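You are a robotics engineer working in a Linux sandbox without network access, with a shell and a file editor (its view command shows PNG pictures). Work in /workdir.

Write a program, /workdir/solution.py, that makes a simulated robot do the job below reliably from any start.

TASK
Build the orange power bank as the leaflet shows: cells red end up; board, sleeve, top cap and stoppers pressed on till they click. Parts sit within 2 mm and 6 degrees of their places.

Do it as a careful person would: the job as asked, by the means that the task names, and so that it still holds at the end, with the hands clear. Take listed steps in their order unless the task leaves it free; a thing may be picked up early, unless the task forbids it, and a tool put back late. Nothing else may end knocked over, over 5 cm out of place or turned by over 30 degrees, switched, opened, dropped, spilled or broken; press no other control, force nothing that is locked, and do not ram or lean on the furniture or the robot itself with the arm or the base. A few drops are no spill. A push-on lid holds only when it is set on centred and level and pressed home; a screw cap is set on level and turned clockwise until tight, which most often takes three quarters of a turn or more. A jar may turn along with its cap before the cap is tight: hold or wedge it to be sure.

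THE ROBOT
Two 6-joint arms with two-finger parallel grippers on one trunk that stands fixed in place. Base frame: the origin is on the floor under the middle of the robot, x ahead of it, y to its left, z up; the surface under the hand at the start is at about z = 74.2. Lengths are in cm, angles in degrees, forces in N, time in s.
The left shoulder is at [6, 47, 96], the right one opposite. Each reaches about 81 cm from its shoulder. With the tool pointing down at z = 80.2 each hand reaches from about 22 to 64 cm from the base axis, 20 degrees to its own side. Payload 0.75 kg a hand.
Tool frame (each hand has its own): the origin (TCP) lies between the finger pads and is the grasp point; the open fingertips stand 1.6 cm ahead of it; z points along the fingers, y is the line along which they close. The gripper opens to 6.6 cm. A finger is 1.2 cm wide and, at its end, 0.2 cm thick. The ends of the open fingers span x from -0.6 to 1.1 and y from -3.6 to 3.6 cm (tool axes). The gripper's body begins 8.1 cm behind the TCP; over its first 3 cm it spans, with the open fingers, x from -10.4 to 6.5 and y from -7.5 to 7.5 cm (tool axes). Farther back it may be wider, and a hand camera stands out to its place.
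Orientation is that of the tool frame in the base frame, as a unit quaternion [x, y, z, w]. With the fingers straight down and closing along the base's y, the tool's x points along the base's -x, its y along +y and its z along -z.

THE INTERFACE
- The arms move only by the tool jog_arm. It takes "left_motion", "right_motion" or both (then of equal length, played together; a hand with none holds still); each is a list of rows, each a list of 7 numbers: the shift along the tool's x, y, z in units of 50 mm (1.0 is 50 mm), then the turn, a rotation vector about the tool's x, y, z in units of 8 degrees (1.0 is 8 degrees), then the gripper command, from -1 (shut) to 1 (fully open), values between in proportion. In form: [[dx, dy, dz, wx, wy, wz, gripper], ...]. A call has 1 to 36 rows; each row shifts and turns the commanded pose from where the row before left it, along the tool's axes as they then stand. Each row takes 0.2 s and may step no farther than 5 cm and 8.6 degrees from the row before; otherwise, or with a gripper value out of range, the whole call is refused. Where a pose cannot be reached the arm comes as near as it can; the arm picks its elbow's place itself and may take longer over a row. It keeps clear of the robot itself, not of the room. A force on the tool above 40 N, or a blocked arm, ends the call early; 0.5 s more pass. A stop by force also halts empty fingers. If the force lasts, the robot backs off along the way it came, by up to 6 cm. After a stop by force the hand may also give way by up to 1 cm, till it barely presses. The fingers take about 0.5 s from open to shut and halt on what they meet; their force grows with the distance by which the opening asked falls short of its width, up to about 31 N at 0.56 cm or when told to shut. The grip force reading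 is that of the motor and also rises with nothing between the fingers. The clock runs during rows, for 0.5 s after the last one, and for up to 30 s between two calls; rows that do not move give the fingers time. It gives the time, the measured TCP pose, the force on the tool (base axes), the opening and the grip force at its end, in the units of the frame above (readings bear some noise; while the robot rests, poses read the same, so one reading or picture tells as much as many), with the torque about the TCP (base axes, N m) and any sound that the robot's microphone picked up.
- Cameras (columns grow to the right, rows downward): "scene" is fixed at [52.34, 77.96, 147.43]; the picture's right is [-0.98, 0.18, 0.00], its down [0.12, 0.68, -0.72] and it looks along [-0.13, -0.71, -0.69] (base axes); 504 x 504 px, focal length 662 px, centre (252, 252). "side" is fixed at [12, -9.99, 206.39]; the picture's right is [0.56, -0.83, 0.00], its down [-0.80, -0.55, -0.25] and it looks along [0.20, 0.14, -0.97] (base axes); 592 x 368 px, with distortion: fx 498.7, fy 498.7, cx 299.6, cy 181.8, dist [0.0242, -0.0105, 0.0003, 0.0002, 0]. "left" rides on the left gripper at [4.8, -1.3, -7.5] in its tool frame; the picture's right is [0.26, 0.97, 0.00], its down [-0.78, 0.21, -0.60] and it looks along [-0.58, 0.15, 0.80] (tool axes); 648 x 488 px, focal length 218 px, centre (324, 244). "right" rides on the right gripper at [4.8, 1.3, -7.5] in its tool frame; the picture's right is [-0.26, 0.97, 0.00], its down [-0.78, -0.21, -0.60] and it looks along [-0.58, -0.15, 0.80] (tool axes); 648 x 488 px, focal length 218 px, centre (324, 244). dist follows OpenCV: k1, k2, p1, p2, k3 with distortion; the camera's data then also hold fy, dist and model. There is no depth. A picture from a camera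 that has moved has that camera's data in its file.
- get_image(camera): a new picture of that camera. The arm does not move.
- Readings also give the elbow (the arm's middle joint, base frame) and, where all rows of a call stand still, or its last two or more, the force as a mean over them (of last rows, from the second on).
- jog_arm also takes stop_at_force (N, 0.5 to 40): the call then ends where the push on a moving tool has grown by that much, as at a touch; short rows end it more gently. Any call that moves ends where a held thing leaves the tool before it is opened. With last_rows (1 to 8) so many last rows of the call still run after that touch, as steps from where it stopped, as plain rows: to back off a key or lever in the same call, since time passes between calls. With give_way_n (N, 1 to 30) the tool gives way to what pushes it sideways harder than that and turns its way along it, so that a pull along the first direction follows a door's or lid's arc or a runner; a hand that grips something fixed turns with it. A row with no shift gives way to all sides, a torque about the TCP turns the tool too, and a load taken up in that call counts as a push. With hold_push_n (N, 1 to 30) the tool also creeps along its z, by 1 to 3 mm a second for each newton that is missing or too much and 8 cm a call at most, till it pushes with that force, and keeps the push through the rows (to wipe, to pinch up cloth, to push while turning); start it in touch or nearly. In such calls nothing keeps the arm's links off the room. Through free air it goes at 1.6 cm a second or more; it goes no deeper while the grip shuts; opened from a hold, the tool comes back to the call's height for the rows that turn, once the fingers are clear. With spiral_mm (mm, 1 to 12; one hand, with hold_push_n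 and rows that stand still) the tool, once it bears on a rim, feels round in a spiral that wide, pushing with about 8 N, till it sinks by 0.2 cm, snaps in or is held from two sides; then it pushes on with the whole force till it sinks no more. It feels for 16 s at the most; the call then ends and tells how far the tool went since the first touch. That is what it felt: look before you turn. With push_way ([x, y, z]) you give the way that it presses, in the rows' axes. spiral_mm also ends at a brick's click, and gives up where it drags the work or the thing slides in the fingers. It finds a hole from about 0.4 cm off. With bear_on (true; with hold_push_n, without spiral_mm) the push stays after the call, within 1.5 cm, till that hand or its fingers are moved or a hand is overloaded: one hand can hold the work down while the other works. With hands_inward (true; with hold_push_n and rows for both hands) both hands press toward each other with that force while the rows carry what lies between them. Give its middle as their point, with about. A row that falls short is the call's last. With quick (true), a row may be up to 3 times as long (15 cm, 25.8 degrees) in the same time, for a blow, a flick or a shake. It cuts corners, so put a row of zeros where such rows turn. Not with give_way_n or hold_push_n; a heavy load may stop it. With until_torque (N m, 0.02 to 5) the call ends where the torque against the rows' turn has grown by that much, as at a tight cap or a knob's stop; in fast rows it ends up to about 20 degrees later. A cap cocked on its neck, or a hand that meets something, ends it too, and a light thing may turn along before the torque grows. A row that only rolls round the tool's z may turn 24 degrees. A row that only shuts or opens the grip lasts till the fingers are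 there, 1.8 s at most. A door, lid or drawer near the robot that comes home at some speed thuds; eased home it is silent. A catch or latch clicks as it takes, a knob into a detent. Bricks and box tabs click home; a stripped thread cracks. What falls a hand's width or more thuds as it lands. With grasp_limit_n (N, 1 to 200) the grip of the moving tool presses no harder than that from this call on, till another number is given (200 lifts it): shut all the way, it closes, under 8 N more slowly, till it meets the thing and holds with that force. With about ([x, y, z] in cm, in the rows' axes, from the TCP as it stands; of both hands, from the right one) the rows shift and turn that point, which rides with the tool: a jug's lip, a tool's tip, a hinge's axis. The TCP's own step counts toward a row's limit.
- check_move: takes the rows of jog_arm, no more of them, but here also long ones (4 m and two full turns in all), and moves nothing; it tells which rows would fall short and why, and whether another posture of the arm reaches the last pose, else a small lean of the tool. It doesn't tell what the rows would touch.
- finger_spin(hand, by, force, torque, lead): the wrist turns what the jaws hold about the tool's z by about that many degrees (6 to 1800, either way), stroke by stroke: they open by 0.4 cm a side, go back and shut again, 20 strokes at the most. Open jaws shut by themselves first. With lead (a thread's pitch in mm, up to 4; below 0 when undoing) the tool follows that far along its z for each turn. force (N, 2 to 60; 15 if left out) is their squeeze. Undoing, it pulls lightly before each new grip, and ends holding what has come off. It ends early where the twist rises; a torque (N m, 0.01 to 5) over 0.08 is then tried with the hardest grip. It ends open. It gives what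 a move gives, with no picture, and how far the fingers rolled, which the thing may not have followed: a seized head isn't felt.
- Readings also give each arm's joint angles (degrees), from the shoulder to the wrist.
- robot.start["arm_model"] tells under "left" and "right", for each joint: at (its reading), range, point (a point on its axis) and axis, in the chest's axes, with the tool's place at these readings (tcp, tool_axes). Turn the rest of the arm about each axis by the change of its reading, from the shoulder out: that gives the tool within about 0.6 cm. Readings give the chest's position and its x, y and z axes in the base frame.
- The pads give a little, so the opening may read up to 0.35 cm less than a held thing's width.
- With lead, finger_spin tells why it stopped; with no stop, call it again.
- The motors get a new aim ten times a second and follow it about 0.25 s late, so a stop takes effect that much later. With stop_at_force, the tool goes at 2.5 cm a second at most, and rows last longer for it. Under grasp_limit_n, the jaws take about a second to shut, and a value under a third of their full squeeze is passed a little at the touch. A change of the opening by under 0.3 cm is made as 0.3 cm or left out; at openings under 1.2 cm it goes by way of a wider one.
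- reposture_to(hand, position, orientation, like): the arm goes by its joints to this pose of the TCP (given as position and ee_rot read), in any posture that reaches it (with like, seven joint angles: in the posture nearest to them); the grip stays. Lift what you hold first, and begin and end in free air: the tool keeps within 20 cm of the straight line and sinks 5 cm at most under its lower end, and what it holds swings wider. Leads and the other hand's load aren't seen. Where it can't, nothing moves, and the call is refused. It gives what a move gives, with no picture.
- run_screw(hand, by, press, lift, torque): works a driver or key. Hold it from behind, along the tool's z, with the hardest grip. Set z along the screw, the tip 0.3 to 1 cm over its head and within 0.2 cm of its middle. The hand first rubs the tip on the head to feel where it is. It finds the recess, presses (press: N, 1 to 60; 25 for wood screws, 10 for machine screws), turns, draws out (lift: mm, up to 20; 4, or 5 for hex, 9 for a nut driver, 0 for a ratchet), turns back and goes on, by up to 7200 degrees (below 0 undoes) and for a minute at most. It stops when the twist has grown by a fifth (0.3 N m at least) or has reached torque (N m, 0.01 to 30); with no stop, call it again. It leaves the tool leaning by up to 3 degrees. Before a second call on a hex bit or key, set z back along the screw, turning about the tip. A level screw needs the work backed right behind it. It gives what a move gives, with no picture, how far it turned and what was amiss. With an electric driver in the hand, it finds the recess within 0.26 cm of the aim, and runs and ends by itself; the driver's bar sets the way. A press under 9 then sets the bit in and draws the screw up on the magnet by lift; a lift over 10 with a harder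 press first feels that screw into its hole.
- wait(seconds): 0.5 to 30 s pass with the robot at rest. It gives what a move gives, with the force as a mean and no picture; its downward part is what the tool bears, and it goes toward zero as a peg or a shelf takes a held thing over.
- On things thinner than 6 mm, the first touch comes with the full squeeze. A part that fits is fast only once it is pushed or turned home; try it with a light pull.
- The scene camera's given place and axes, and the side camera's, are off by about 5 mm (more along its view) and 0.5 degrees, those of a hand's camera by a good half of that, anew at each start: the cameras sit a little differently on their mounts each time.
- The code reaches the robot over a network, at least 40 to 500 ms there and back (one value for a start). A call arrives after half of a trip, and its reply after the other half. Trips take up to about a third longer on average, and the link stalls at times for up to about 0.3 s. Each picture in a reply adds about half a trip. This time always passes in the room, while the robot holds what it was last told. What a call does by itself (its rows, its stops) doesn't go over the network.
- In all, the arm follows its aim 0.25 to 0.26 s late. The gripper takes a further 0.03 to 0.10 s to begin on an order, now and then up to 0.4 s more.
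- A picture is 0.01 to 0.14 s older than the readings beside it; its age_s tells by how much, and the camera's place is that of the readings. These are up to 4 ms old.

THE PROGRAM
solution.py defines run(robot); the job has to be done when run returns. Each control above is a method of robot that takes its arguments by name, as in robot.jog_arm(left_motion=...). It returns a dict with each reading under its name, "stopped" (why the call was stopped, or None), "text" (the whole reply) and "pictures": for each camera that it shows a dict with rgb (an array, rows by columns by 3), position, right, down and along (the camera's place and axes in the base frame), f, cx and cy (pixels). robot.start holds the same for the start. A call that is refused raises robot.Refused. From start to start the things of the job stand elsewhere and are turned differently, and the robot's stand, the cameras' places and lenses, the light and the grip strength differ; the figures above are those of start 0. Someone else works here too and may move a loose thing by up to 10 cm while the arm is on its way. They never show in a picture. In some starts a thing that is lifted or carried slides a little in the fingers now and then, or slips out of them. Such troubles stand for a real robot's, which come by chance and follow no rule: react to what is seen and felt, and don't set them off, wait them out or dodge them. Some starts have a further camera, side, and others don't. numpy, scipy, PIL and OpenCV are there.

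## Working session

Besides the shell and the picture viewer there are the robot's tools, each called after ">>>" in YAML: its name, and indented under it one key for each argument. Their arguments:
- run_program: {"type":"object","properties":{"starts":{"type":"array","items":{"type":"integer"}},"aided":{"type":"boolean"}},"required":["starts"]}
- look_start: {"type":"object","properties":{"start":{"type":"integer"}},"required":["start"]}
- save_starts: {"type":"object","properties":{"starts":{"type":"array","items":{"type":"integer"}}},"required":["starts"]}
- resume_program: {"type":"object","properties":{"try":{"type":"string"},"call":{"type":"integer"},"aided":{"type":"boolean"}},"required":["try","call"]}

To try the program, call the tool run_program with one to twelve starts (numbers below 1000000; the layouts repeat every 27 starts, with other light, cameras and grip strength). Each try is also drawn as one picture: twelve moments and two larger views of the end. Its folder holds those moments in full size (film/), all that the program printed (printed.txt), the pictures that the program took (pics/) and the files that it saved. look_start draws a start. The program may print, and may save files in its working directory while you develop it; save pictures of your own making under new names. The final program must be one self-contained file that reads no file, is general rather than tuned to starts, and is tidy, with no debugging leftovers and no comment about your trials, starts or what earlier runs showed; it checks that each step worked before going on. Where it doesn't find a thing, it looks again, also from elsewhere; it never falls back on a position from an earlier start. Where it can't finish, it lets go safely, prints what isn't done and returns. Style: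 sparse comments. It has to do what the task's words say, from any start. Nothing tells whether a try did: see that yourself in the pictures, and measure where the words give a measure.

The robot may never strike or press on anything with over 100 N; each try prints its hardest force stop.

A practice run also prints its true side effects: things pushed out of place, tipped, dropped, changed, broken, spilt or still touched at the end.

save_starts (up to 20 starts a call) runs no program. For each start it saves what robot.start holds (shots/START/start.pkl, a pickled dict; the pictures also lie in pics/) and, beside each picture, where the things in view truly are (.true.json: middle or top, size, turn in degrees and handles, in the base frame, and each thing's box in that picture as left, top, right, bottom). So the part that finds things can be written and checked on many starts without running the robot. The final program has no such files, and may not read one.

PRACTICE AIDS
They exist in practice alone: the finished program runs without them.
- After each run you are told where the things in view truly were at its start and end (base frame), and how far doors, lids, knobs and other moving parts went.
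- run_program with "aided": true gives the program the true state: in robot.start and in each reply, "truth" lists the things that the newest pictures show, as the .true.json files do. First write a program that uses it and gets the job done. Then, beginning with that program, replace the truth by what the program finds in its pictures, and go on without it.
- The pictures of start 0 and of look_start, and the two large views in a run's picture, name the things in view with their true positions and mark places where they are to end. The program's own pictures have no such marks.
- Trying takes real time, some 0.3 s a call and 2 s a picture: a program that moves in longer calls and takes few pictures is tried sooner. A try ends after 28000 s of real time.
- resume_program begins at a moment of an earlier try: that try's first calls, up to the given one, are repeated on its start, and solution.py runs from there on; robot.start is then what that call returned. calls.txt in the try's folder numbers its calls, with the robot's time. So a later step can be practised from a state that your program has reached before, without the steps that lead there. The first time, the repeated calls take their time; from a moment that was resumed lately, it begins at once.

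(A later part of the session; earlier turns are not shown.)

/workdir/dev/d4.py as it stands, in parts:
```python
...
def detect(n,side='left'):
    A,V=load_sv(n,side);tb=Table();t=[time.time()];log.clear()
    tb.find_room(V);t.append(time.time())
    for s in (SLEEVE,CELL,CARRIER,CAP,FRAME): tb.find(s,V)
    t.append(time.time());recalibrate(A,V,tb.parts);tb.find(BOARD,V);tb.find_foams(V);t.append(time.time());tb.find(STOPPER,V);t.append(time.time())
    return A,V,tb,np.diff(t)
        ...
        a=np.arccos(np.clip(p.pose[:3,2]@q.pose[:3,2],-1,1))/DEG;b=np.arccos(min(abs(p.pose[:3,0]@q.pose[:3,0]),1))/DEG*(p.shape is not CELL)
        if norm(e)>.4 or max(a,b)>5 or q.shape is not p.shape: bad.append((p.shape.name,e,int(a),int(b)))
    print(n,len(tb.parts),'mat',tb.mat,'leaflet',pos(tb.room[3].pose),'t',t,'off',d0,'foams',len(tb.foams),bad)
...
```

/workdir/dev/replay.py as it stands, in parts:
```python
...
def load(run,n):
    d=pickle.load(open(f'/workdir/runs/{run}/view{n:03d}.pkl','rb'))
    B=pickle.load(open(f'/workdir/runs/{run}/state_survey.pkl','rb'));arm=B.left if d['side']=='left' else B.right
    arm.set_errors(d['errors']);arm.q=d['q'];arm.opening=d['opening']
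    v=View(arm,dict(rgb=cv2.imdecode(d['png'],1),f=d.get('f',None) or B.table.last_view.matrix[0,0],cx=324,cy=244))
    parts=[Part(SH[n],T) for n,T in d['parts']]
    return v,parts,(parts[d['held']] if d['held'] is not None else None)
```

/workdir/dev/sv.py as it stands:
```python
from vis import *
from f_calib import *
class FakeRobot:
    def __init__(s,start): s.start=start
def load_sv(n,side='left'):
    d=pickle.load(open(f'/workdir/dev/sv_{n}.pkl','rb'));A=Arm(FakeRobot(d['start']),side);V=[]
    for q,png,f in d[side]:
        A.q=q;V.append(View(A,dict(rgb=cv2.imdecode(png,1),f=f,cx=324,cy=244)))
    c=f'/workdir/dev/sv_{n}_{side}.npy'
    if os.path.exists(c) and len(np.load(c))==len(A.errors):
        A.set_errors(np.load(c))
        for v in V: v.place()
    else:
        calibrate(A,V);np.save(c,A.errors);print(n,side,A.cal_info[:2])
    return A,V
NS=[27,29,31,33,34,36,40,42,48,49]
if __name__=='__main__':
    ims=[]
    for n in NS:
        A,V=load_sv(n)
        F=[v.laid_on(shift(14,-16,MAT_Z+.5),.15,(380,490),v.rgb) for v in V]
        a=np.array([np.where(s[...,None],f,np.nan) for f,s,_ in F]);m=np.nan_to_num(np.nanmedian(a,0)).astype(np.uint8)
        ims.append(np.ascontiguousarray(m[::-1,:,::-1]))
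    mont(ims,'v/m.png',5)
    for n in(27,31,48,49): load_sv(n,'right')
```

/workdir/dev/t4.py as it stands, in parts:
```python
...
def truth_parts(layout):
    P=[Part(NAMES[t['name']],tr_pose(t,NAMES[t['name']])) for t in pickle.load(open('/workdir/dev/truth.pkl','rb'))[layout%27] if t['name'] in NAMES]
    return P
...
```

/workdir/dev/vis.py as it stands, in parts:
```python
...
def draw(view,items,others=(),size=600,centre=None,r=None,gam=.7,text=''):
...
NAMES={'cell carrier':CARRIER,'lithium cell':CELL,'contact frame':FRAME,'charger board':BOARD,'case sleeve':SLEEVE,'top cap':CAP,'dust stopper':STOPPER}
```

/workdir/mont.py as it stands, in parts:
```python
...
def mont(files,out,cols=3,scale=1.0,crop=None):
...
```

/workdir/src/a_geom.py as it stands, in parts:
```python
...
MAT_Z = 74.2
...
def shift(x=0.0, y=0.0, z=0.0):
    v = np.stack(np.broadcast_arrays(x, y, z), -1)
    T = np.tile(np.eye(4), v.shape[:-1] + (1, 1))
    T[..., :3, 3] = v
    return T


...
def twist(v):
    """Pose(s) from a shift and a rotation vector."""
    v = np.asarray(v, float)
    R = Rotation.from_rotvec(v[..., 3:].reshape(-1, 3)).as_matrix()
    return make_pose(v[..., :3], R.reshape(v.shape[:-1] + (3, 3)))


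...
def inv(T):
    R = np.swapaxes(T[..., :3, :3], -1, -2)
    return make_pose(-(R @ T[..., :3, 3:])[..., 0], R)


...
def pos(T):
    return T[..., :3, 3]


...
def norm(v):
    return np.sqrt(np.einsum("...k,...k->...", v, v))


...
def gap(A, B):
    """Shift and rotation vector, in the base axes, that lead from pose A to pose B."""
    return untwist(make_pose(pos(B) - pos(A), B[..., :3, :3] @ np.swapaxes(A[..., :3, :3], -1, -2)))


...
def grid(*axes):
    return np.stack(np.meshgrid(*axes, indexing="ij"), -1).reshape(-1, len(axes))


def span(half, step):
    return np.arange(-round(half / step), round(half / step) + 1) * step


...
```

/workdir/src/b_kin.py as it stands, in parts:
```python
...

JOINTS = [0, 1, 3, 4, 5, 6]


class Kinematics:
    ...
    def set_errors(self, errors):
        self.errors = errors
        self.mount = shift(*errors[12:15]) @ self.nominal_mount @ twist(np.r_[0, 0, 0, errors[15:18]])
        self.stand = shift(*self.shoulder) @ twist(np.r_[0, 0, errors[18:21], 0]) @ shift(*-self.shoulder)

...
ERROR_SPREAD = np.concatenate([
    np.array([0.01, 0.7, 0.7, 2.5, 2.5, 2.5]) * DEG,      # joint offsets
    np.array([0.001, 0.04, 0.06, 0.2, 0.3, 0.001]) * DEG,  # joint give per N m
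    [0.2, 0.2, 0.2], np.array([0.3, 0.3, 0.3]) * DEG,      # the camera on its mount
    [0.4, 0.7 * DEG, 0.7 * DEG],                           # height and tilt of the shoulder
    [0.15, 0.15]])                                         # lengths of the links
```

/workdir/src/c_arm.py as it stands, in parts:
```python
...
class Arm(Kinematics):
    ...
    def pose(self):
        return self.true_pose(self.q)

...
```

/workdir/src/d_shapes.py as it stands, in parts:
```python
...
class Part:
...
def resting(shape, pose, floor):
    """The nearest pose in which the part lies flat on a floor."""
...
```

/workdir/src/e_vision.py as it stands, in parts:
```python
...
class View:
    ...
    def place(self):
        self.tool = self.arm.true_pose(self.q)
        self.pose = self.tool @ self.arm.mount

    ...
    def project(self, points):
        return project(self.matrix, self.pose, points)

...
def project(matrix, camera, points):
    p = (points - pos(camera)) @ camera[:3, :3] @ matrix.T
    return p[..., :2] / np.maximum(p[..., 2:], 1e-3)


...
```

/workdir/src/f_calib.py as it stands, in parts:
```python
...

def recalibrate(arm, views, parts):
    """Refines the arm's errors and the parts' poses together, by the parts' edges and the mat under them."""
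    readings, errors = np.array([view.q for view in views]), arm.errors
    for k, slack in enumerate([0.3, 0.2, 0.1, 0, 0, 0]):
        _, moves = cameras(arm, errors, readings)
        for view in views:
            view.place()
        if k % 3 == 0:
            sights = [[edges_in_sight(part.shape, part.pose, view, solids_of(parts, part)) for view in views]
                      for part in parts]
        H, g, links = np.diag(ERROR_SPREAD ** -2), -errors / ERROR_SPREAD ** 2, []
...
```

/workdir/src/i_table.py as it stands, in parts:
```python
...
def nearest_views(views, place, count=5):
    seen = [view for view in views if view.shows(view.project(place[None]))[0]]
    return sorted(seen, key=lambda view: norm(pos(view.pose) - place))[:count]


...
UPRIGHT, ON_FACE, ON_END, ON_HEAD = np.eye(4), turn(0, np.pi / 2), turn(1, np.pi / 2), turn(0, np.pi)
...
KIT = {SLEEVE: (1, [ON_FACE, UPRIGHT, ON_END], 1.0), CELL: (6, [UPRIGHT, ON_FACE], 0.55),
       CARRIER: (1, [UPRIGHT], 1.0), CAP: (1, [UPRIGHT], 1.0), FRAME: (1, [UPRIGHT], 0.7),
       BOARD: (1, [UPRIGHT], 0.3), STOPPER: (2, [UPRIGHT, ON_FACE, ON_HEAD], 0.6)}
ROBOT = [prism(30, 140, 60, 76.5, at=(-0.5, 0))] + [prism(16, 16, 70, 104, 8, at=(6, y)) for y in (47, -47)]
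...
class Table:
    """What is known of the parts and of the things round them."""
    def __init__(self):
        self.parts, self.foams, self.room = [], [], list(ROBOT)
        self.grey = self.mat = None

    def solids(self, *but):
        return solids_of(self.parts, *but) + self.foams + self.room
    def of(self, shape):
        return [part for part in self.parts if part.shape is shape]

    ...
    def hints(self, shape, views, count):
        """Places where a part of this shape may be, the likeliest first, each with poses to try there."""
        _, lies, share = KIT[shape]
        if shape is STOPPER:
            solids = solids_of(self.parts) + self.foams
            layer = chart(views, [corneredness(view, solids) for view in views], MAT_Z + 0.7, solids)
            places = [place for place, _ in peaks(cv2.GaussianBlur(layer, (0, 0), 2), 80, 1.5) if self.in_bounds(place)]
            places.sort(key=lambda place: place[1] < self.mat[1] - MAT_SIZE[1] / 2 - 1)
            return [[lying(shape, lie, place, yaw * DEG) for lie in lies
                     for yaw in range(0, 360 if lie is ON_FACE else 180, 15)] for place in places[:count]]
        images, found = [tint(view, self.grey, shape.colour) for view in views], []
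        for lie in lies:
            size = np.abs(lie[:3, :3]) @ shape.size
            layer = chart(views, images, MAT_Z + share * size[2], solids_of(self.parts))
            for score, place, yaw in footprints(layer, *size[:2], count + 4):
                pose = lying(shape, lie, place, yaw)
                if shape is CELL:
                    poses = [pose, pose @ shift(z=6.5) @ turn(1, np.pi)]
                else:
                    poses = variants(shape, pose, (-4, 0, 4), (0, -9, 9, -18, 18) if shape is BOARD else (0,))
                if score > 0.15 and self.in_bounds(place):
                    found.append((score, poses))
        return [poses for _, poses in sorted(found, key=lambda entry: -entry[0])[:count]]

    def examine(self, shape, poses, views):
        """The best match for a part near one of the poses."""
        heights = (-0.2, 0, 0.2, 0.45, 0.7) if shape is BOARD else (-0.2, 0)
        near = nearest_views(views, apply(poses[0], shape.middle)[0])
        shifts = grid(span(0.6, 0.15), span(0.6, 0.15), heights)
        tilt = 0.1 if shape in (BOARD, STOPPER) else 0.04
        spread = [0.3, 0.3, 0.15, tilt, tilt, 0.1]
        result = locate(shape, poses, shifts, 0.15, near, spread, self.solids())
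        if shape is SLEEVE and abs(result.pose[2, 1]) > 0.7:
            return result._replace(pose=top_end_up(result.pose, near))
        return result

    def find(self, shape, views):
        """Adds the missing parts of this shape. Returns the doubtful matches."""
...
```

```bash
cd /workdir; python3 - <<'EOF'
s=open('src/f_calib.py').read()
s=s.replace('''def recalibrate(arm, views, parts):
    """Refines the arm's errors and the parts' poses together, by the parts' edges and the mat under them."""
''','''def level(arm, parts):
    """Lifts and tips the arm's frame, and the parts with it, till they stand on the mat."""
    drops = [gap(part.middle, resting(part.shape, part.pose, MAT_Z) @ shift(*part.shape.middle))[2] for part in parts]
    x, y, z = np.array([pos(part.middle) - arm.shoulder for part in parts]).T
    rise, spread = np.c_[np.ones(len(z)), y, -x], ERROR_SPREAD[STAND]
    change = least_squares(lambda u: np.r_[(rise @ (u * spread) - drops) / 0.08, u], np.zeros(3), loss="soft_l1").x
    before, errors = arm.stand, arm.errors.copy()
    errors[STAND] += change * spread
    arm.set_errors(errors)
    for part in parts:
        part.pose = arm.stand @ inv(before) @ part.pose


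def recalibrate(arm, views, parts):
    """Refines the arm's errors and the parts' poses together, by the parts' edges and the mat under them."""
    level(arm, parts)
''')
open('src/f_calib.py','w').write(s)
s=open('src/b_kin.py').read()
s=s.replace("twist(np.r_[0, 0, errors[18:21], 0])","twist(np.r_[0, 0, errors[STAND], 0])").replace("JOINTS = [0, 1, 3, 4, 5, 6]\n","JOINTS = [0, 1, 3, 4, 5, 6]\nSTAND = slice(18, 21)\n")
open('src/b_kin.py','w').write(s)
s=open('src/i_table.py').read()
s=s.replace("""        heights = (-0.2, 0, 0.2, 0.45, 0.7) if shape is BOARD else (-0.2, 0)
""","""        heights = (0, 0.25, 0.5, 0.8) if self.levelled else span(1.2, 0.3)
""").replace("shifts = grid(span(0.6, 0.15), span(0.6, 0.15), heights)","shifts = grid(span(0.75, 0.15), span(0.75, 0.15), heights)")
s=s.replace("        self.grey = self.mat = None\n","        self.grey = self.mat = None\n        self.levelled = False\n")
s=s.replace("STOPPER: (2, [UPRIGHT, ON_FACE, ON_HEAD], 0.6)","STOPPER: (2, [UPRIGHT, ON_END, ON_HEAD], 0.6)").replace("range(0, 360 if lie is ON_FACE else 180, 15)","range(0, 360 if lie is ON_END else 180, 15)")
open('src/i_table.py','w').write(s)
s=open('dev/d4.py').read()
s=s.replace("for s in (SLEEVE,CELL,CARRIER,CAP,FRAME): tb.find(s,V)","for s in (SLEEVE,CELL,CARRIER,CAP): tb.find(s,V)").replace("recalibrate(A,V,tb.parts);","recalibrate(A,V,tb.parts);tb.levelled=True;[tb.find(s,V) for s in (SLEEVE,CELL,CARRIER,CAP,FRAME)];")
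s=s.replace("if norm(e)>.4 or","if norm(e)>.8 or").replace("max(a,b)>5","max(a,b)>7")
open('dev/d4.py','w').write(s)
EOF
time python3 dev/d4.py 2>&1 | cut -c1-400
```

```text
27 13 mat [41.  17.9] leaflet [71.11 17.8  86.67] t [0.49 5.38 2.68 2.09] off [ 0.42 -0.1   0.04] foams 4 [('board', array([-0.09,  0.07,  0.03]), 10, 8)]
    sl.93 ce.78 ce.80 ce.82 ce.80 ce.79 ce.73 ce.22 ce.11 ce.15 ce.15 ce.09 ce.17 ca.89 ca.91 fr.73 bo.76 st.84 st.77
29 13 mat [44.9 22.1] leaflet [75.75 10.17 86.67] t [0.47 5.16 3.05 2.1 ] off [-0.46 -0.89  0.02] foams 4 [('cell', array([ 0.4 , -0.02,  0.18]), 178, 0)]
    sl.92 ce.65 ce.28 ce.85 ce.79 ce.81 ce.65 ce.79 ce.20 ce.15 ce.23 ce.13 ce.15 ca.89 ca.83 fr.65 fr.17 fr.17 bo.81 st.85 st.82
31 13 mat [41.45 18.95] leaflet [74.56 14.51 86.67] t [0.45 5.17 3.67 6.57] off [0.77 1.26 0.05] foams 4 [('stopper', array([ 0.42,  0.34, -0.05]), 9, 2)]
    sl.91 ce.75 ce.68 ce.76 ce.70 ce.74 ce.68 ce.09 ce.16 ce.17 ce.05 ce.16 ce.22 ca.91 ca.72 fr.66 fr.07 fr.09 fr.11 fr.12 bo.81 st.69 st.82 st.43 st.51 st.49 st.46 st.35 st.49
33 13 mat [44.9  18.05] leaflet [76.01 15.17 86.67] t [0.5  5.4  2.94 2.22] off [-0.51 -0.01  0.03] foams 4 []
    sl.90 ce.67 ce.76 ce.62 ce.68 ce.15 ce.72 ce.09 ce.70 ce.19 ce.16 ce.11 ce.09 ca.86 ca.80 fr.76 bo.77 st.72 st.73
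34 13 mat [40.4 18.2] leaflet [69.85  6.27 86.67] t [0.48 5.93 2.96 7.71] off [-0.13  0.06  0.04] foams 4 [('stopper', array([0.19, 0.07, 0.08]), 86, 11)]
    sl.92 ce.81 ce.69 ce.79 ce.74 ce.79 ce.74 ce.12 ce.15 ce.17 ce.12 ce.16 ca.32 ca.91 ca.91 fr.75 bo.82 st.68 st.80 st.52 st.53 st.36 st.54 st.51 st.33
36 13 mat [39.8  18.05] leaflet [68.07 12.41 86.67] t [0.58 6.13 2.98 3.78] off [-0.67 -0.03  0.04] foams 4 []
    sl.89 ce.79 ce.75 ce.70 ce.80 ce.75 ce.70 ce.13 ce.16 ce.21 ce.18 ce.06 ce.16 ca.30 ca.85 ca.91 fr.86 bo.82 st.53 st.83 st.54 st.80
40 13 mat [40.1  17.75] leaflet [68.7  23.42 86.67] t [0.58 5.65 2.87 2.28] off [-0.4  -0.42  0.04] foams 4 []
    sl.88 ce.75 ce.79 ce.69 ce.69 ce.63 ce.15 ce.71 ce.12 ce.19 ce.14 ce.11 ce.18 ca.91 ca.77 fr.71 bo.71 st.86 st.82
42 11 mat [35.75 22.25] leaflet [64.72 19.76 86.67] t [0.5  5.37 4.09 6.52] off [-0.57 -0.76  0.04] foams 4 [('cell', array([-4.97, 23.3 ,  0.  ]), 0, 0), ('frame', array([11.52,  9.3 ,  0.56]), 0, 48)]
    sl.89 ce.71 ce.69 ce.77 ce.65 ce.79 ce.54 ce.23 ce.18 ce.11 ce.15 ce.06 ce.15 ca.87 ca.77 ce.54 ce.19 fr.10 fr.10 fr.34 bo.82 st.67 st.63 st.57 st.67 st.62 st.83 st.82
48 13 mat [40.7 17.9] leaflet [73.41 14.75 86.67] t [0.49 5.47 3.5  5.36] off [0.15 0.57 0.04] foams 4 [('stopper', array([ 0.46,  0.8 , -0.03]), 165, 88)]
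    sl.89 ce.74 ce.64 ce.68 ce.62 ce.66 ce.70 ce.19 ce.17 ce.09 ce.13 ce.21 ce.16 ca.87 ca.73 fr.66 fr.10 fr.13 fr.12 fr.11 bo.77 st.56 st.78 st.38 st.50 st.28 st.44 st.35 st.32
49 13 mat [50.6  18.05] leaflet [75.89 23.92 86.67] t [0.46 5.3  2.72 2.18] off [-0.09  1.06  0.03] foams 4 []
    sl.89 ce.71 ce.70 ce.70 ce.76 ce.69 ce.19 ce.70 ce.13 ce.27 ce.12 ce.16 ce.27 ca.85 ca.75 fr.75 bo.77 st.72 st.73
real	2m14.689s
user	2m13.822s
sys	0m0.744s
```

```bash
cd /workdir; cat > dev/d5.py <<'EOF'
from d4 import *
def det(n):
    A,V=load_sv(n);e,mat,grey,room,foams,P=pickle.load(open(f'dev/det_{n}.pkl','rb'));A.set_errors(e)
    for v in V: v.place()
    tb=Table();tb.mat,tb.grey,tb.room,tb.foams,tb.levelled=mat,grey,room,foams,True;SH={s.name:s for s in KIT};tb.parts=[Part(SH[a],T) for a,T in P]
    return A,V,tb
if __name__=='__main__':
  ims=[]
  for n,name,off in((29,'cell',(-.46,-.89)),(42,'cell',(-.57,-.76)),(42,'frame',(-.57,-.76)),(34,'stopper',(-.13,.06)),(48,'stopper',(.15,.57)),(27,'board',(.42,-.1))):
    A,V,tb=det(n);T=[p for p in truth_parts(n) if p.shape.name==name]
    def bad(p):
        return min([norm(pos(q.middle)-pos(p.middle)-[*off,0])+norm(q.pose[:3,2]-p.pose[:3,2]) for q in tb.of(p.shape)] or [9])
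    p=max(T,key=bad);p.pose=shift(*off,0)@p.pose;print(n,name,pos(p.middle),p.pose[:3,2])
    for v in nearest_views(V,pos(p.middle),6):
        c=v.project(pos(p.middle)[None])[0];r=218/((pos(p.middle)-pos(v.pose))@v.pose[:3,2])*norm(p.shape.size)*.7
        ims.append(draw(v,[],size=280,centre=c,r=r,text='%d r%d'%(n,r)))
    ims+=[0*ims[-1]]*(-len(ims)%6)
  mont(ims,'v/m.png',6)
EOF
python3 dev/d5.py
```

```text
29 cell [49.04 50.41 74.9 ] [ 0.03 -1.    0.  ]
42 cell [41.43 -3.56 77.4 ] [0. 0. 1.]
42 frame [20.33 -1.36 74.8 ] [0. 0. 1.]
34 stopper [59.27  6.06 74.5 ] [-0.16 -0.99  0.  ]
48 stopper [58.95 -1.43 74.7 ] [ 0.   -1.   -0.03]
27 board [28.72 10.6  75.5 ] [-0.07 -0.16  0.98]
```

View /workdir/v/m.png

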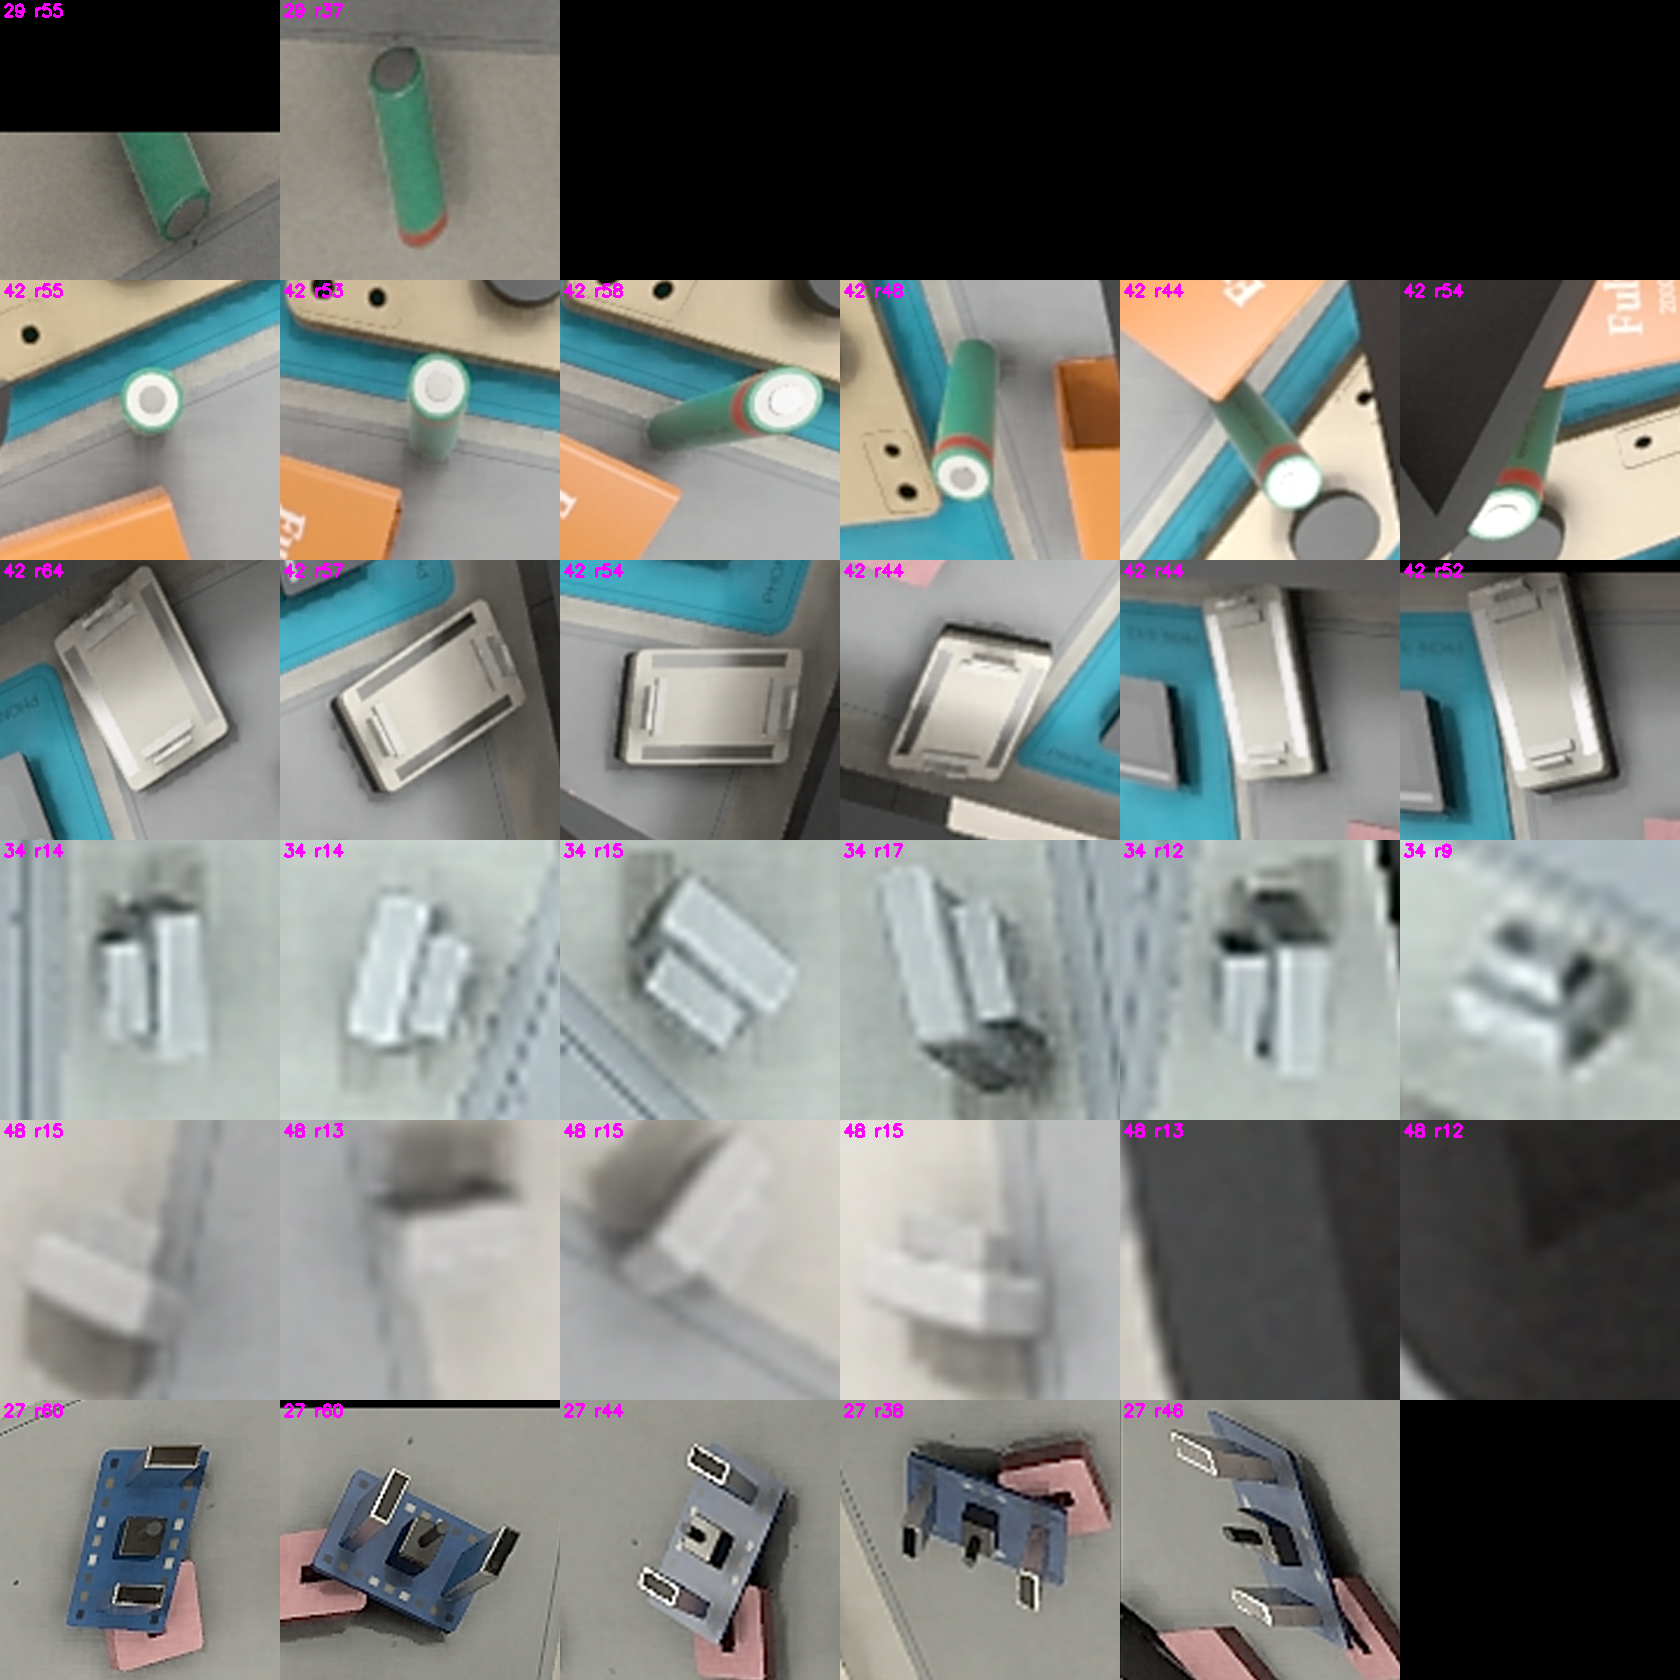

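```bash
cd /workdir; grep -h "TEXT" runs/*/printed.txt | sed 's/[0-9.]\+/N/g' | sort | uniq -c | sort -rn | cut -c1-330 | head -12; cat dev/harness.py dev/reach.py; python3 - <<'EOF'
import sys;sys.path[:0]=['dev']
from sv import *
A,V=load_sv(27);print(A.limits/DEG)
T=pickle.load(open('dev/truth.pkl','rb'))
for l in range(27):
    print(l,[(t['name'][:12],t['centre'],t['tilt']) for t in T[l] if t['name'] in NAMES and t['tilt']>2],[ (t['centre'][:2]) for t in T[l] if t['name']=='cell carrier'])
print(T[0][0], set(t['name'] for l in range(27) for t in T[l]))
EOF
```

```text
    107    TEXT left joints allow a turn about the tool's z of: [N, -N]
      4    TEXT heard: snap
      1    TEXT right joints allow a turn about the tool's z of: [N, -N]
import os; os.environ['OPENBLAS_NUM_THREADS']='1'
import sys; sys.path[:0]=['/workdir/src','/workdir/dev','/workdir']
import pickle,time,numpy as np,cv2
cv2.setNumThreads(1)
np.set_printoptions(precision=2,suppress=True,linewidth=170)
class Proxy:
    def __init__(s,robot,n=0): s.r=robot;s.n=n;s.start=robot.start;s.Refused=robot.Refused;s.truth=[];s.last=robot.start
    def __getattr__(s,name):
        if name.startswith('__') or name=='r': raise AttributeError(name)
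        f=getattr(s.r,name)
        def g(**kw):
            s.n+=1;out=f(**kw);s.last=out;return out
        return g
    def __getstate__(s): return {'n':s.n}
from proto import *
T=pickle.load(open('dev/truth.pkl','rb'))
B=pickle.load(open('runs/019_start14/state_survey.pkl','rb'));L,R=B.left,B.right;L.set_errors(L.errors*0)
print(L.links,L.hand,L.crank/DEG)
fix=[prism(30,140,60,76.5,at=(-0.5,0))]+[prism(16,16,70,104,8,at=(6,y)) for y in(47,-47)]
def ga(points,yaws,skews,width,depth,leans,gape=1.6,cost=0):
    return [Grasp(placed(*p,(y+s)*DEG)@turn(1,l*DEG)@DOWN@shift(-.45,0,depth-1.6),width,min(width/np.cos(s*DEG)+gape+abs(s)/25,WIDE),cost+abs(s)/5) for p in points for y in yaws for s in skews for l in leans]
SK=(0,-10,10,-20,20)
G={CARRIER:ga([(x,0,1.5) for x in(-1.5,0,1.5)],(0,180),SK,4.7,.7,LEANS),
 FRAME:ga([(x,0,.55) for x in(-1.5,0,1.5)],(0,180),SK,4.7,.3,LEANS),
 CAP:ga([(x,0,.8) for x in(-1.5,0,1.5)],(0,180),SK,5.2,.25,LEANS),
 BOARD:ga([(0,0,1.1)],(90,270),(0,),4.7,.45,LEANS)+ga([(x,0,1.1) for x in(-2,2)],(0,180),SK,1.45,.45,LEANS,cost=1),
 STOPPER:ga([(0,0,.9)],(0,180),SK,1.8,.25,LEANS)+ga([(0,0,.9)],(90,270),SK,1.,.25,LEANS),
 CELL:grasps_for(CELL)}
S=[]
for x,y,(z,mid),sk,l in itertools.product((-3.61,3.61),(-1.6,-1.1,-.4,.4,1.1,1.6),((7.9,0),(.8,180)),(0,-15,15,-30,30),(-56,-50,-45,-38,38,45,50,56)):
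  for yaw in(90,270):
    S.append(Grasp(shift(x,y,z)@turn(1,sk*DEG)@turn(2,yaw*DEG)@turn(1,(mid+l)*DEG)@DOWN@shift(-.45,0,.7-1.6),.18,2.4+abs(sk)/25,abs(sk)/6))
G[SLEEVE]=S
for s in G:
    n=len(G[s]);G[s]=[g for g in G[s] if clearance(g.pose@shift(z=[0,-1,-2]),hand_clouds(g.opening),s.solids).min()>.12];print(s.name,n,len(G[s]))
def best(arm,p,P):
    g=G[p.shape];picks=p.pose@np.array([a.pose for a in g]);c=strain(arm,picks)+[a.cost for a in g];n=np.isfinite(c).sum()
    for i in np.argsort(c):
        if not np.isfinite(c[i]): break
        way=picks[i]@shift(z=[0,-1,-2.5,-4])
        if np.isfinite(strain(arm,np.array([way[-1],raised(way[0],2.5)]))).all() and clearance(way,hand_clouds(g[i].opening),solids_of(P,p)+fix,MAT_Z-.3).min()>.1:
            return c[i],np.arccos(-picks[i][2,2])/DEG,g[i].cost
    return np.inf,n,0
for k in range(27):
    P=truth_parts(k);o=[]
    for i,p in enumerate(P):
        Q=[q for j,q in enumerate(P) if j>=i or (q.shape is p.shape)]
        a=best(L,p,Q)
        if a[0]>4.5:
            b=best(R,p,Q);m=pos(p.middle)
            o.append('%s(%.0f,%.0f) L%.0f:%.1f/%.0f/%.0f R%.0f:%.1f/%.0f/%.0f'%(p.shape.name,*m[:2],norm((m-L.shoulder)[:2]),*a,norm((m-R.shoulder)[:2]),*b))
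    if o: print(k,' | '.join(o))
[[-175.  175.]
 [-104.   70.]
 [   2.  178.]
 [-175.  175.]
 [-105.  126.]
 [-175.  175.]]
0 [('charger boar', [28.3, 10.7, 75.5], 10), ('case sleeve', [54.3, 9.3, 76.8], 90)] [[31.9, -4.6]]
1 [('case sleeve', [53.8, 14.1, 76.8], 90)] [[39.0, 13.7]]
2 [('lithium cell', [49.5, 51.3, 74.9], 90), ('case sleeve', [54.9, 1.6, 76.8], 90)] [[50.7, 20.3]]
3 [('charger boar', [32.6, 8.2, 75.5], 10), ('case sleeve', [54.0, -2.3, 76.8], 90)] [[39.5, 17.4]]
4 [('case sleeve', [57.8, 19.4, 76.8], 90), ('dust stopper', [59.1, 7.5, 74.7], 12)] [[53.9, -3.7]]
5 [('charger boar', [34.4, -2.6, 75.4], 8), ('case sleeve', [56.4, 16.3, 76.8], 90)] [[55.5, -2.9]]
6 [('lithium cell', [61.4, 46.5, 74.9], 90), ('case sleeve', [57.3, 2.9, 76.8], 90)] [[45.9, 17.2]]
7 [('case sleeve', [44.0, -1.3, 76.8], 90), ('dust stopper', [59.4, 6.0, 74.5], 90)] [[33.2, 33.3]]
8 [('case sleeve', [52.7, -2.3, 76.8], 90)] [[50.4, 9.6]]
9 [('case sleeve', [39.5, -2.3, 76.8], 90), ('top cap', [58.9, 40.8, 74.6], 3)] [[35.0, 24.9]]
10 [('case sleeve', [27.5, -4.8, 76.8], 90)] [[57.5, 22.6]]
11 [('case sleeve', [55.0, 0.0, 76.8], 90)] [[55.5, 18.1]]
12 [('case sleeve', [61.1, 5.8, 76.8], 90), ('top cap', [46.3, 48.8, 74.7], 3)] [[50.9, 15.5]]
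13 [('charger boar', [30.6, -2.7, 75.4], 18), ('case sleeve', [58.1, -2.3, 76.8], 90)] [[50.1, 12.2]]
14 [('case sleeve', [44.1, 7.7, 76.8], 90)] [[42.8, 19.0]]
15 [('case sleeve', [47.3, 3.3, 76.8], 90)] [[32.7, 8.7]]
16 [('case sleeve', [55.0, -3.2, 76.8], 90)] [[38.7, 18.1]]
17 [('charger boar', [27.7, 11.3, 75.4], 8), ('case sleeve', [42.0, 14.3, 76.8], 90)] [[52.5, 6.3]]
18 [('case sleeve', [38.1, 9.9, 76.8], 90)] [[54.4, 20.0]]
19 [('case sleeve', [51.1, -0.9, 76.8], 90)] [[40.9, 18.7]]
20 [('case sleeve', [50.9, 6.6, 76.8], 90)] [[37.9, 17.4]]
21 [('case sleeve', [55.8, 34.7, 76.8], 90), ('dust stopper', [58.8, -2.0, 74.7], 92)] [[47.1, 6.2]]
22 [('case sleeve', [59.0, 5.1, 76.8], 90)] [[45.6, 7.3]]
23 [('case sleeve', [55.4, 8.1, 76.8], 90)] [[42.5, 17.6]]
24 [('case sleeve', [50.4, 3.0, 76.8], 90)] [[50.4, 22.9]]
25 [('case sleeve', [55.3, 15.3, 76.8], 90)] [[43.6, 10.2]]
26 [('case sleeve', [43.0, 12.7, 76.8], 90)] [[47.6, 1.4]]
{'name': 'cell carrier', 'centre': [31.9, -4.6, 75.4], 'size': [7.4, 5.2, 2.4], 'yaw': 33.0, 'tilt': 0, 'foot_top_z': [74.2, 76.6], 'box': [94, 0, 177, 67]} {'lower cover', 'contact frame', 'dust stopper', 'case sleeve', 'charger board', 'lithium cell', 'flex cable', 'camera window', 'cell carrier', 'upper cover', 'leaflet', 'top cap', 'back shell'}
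```

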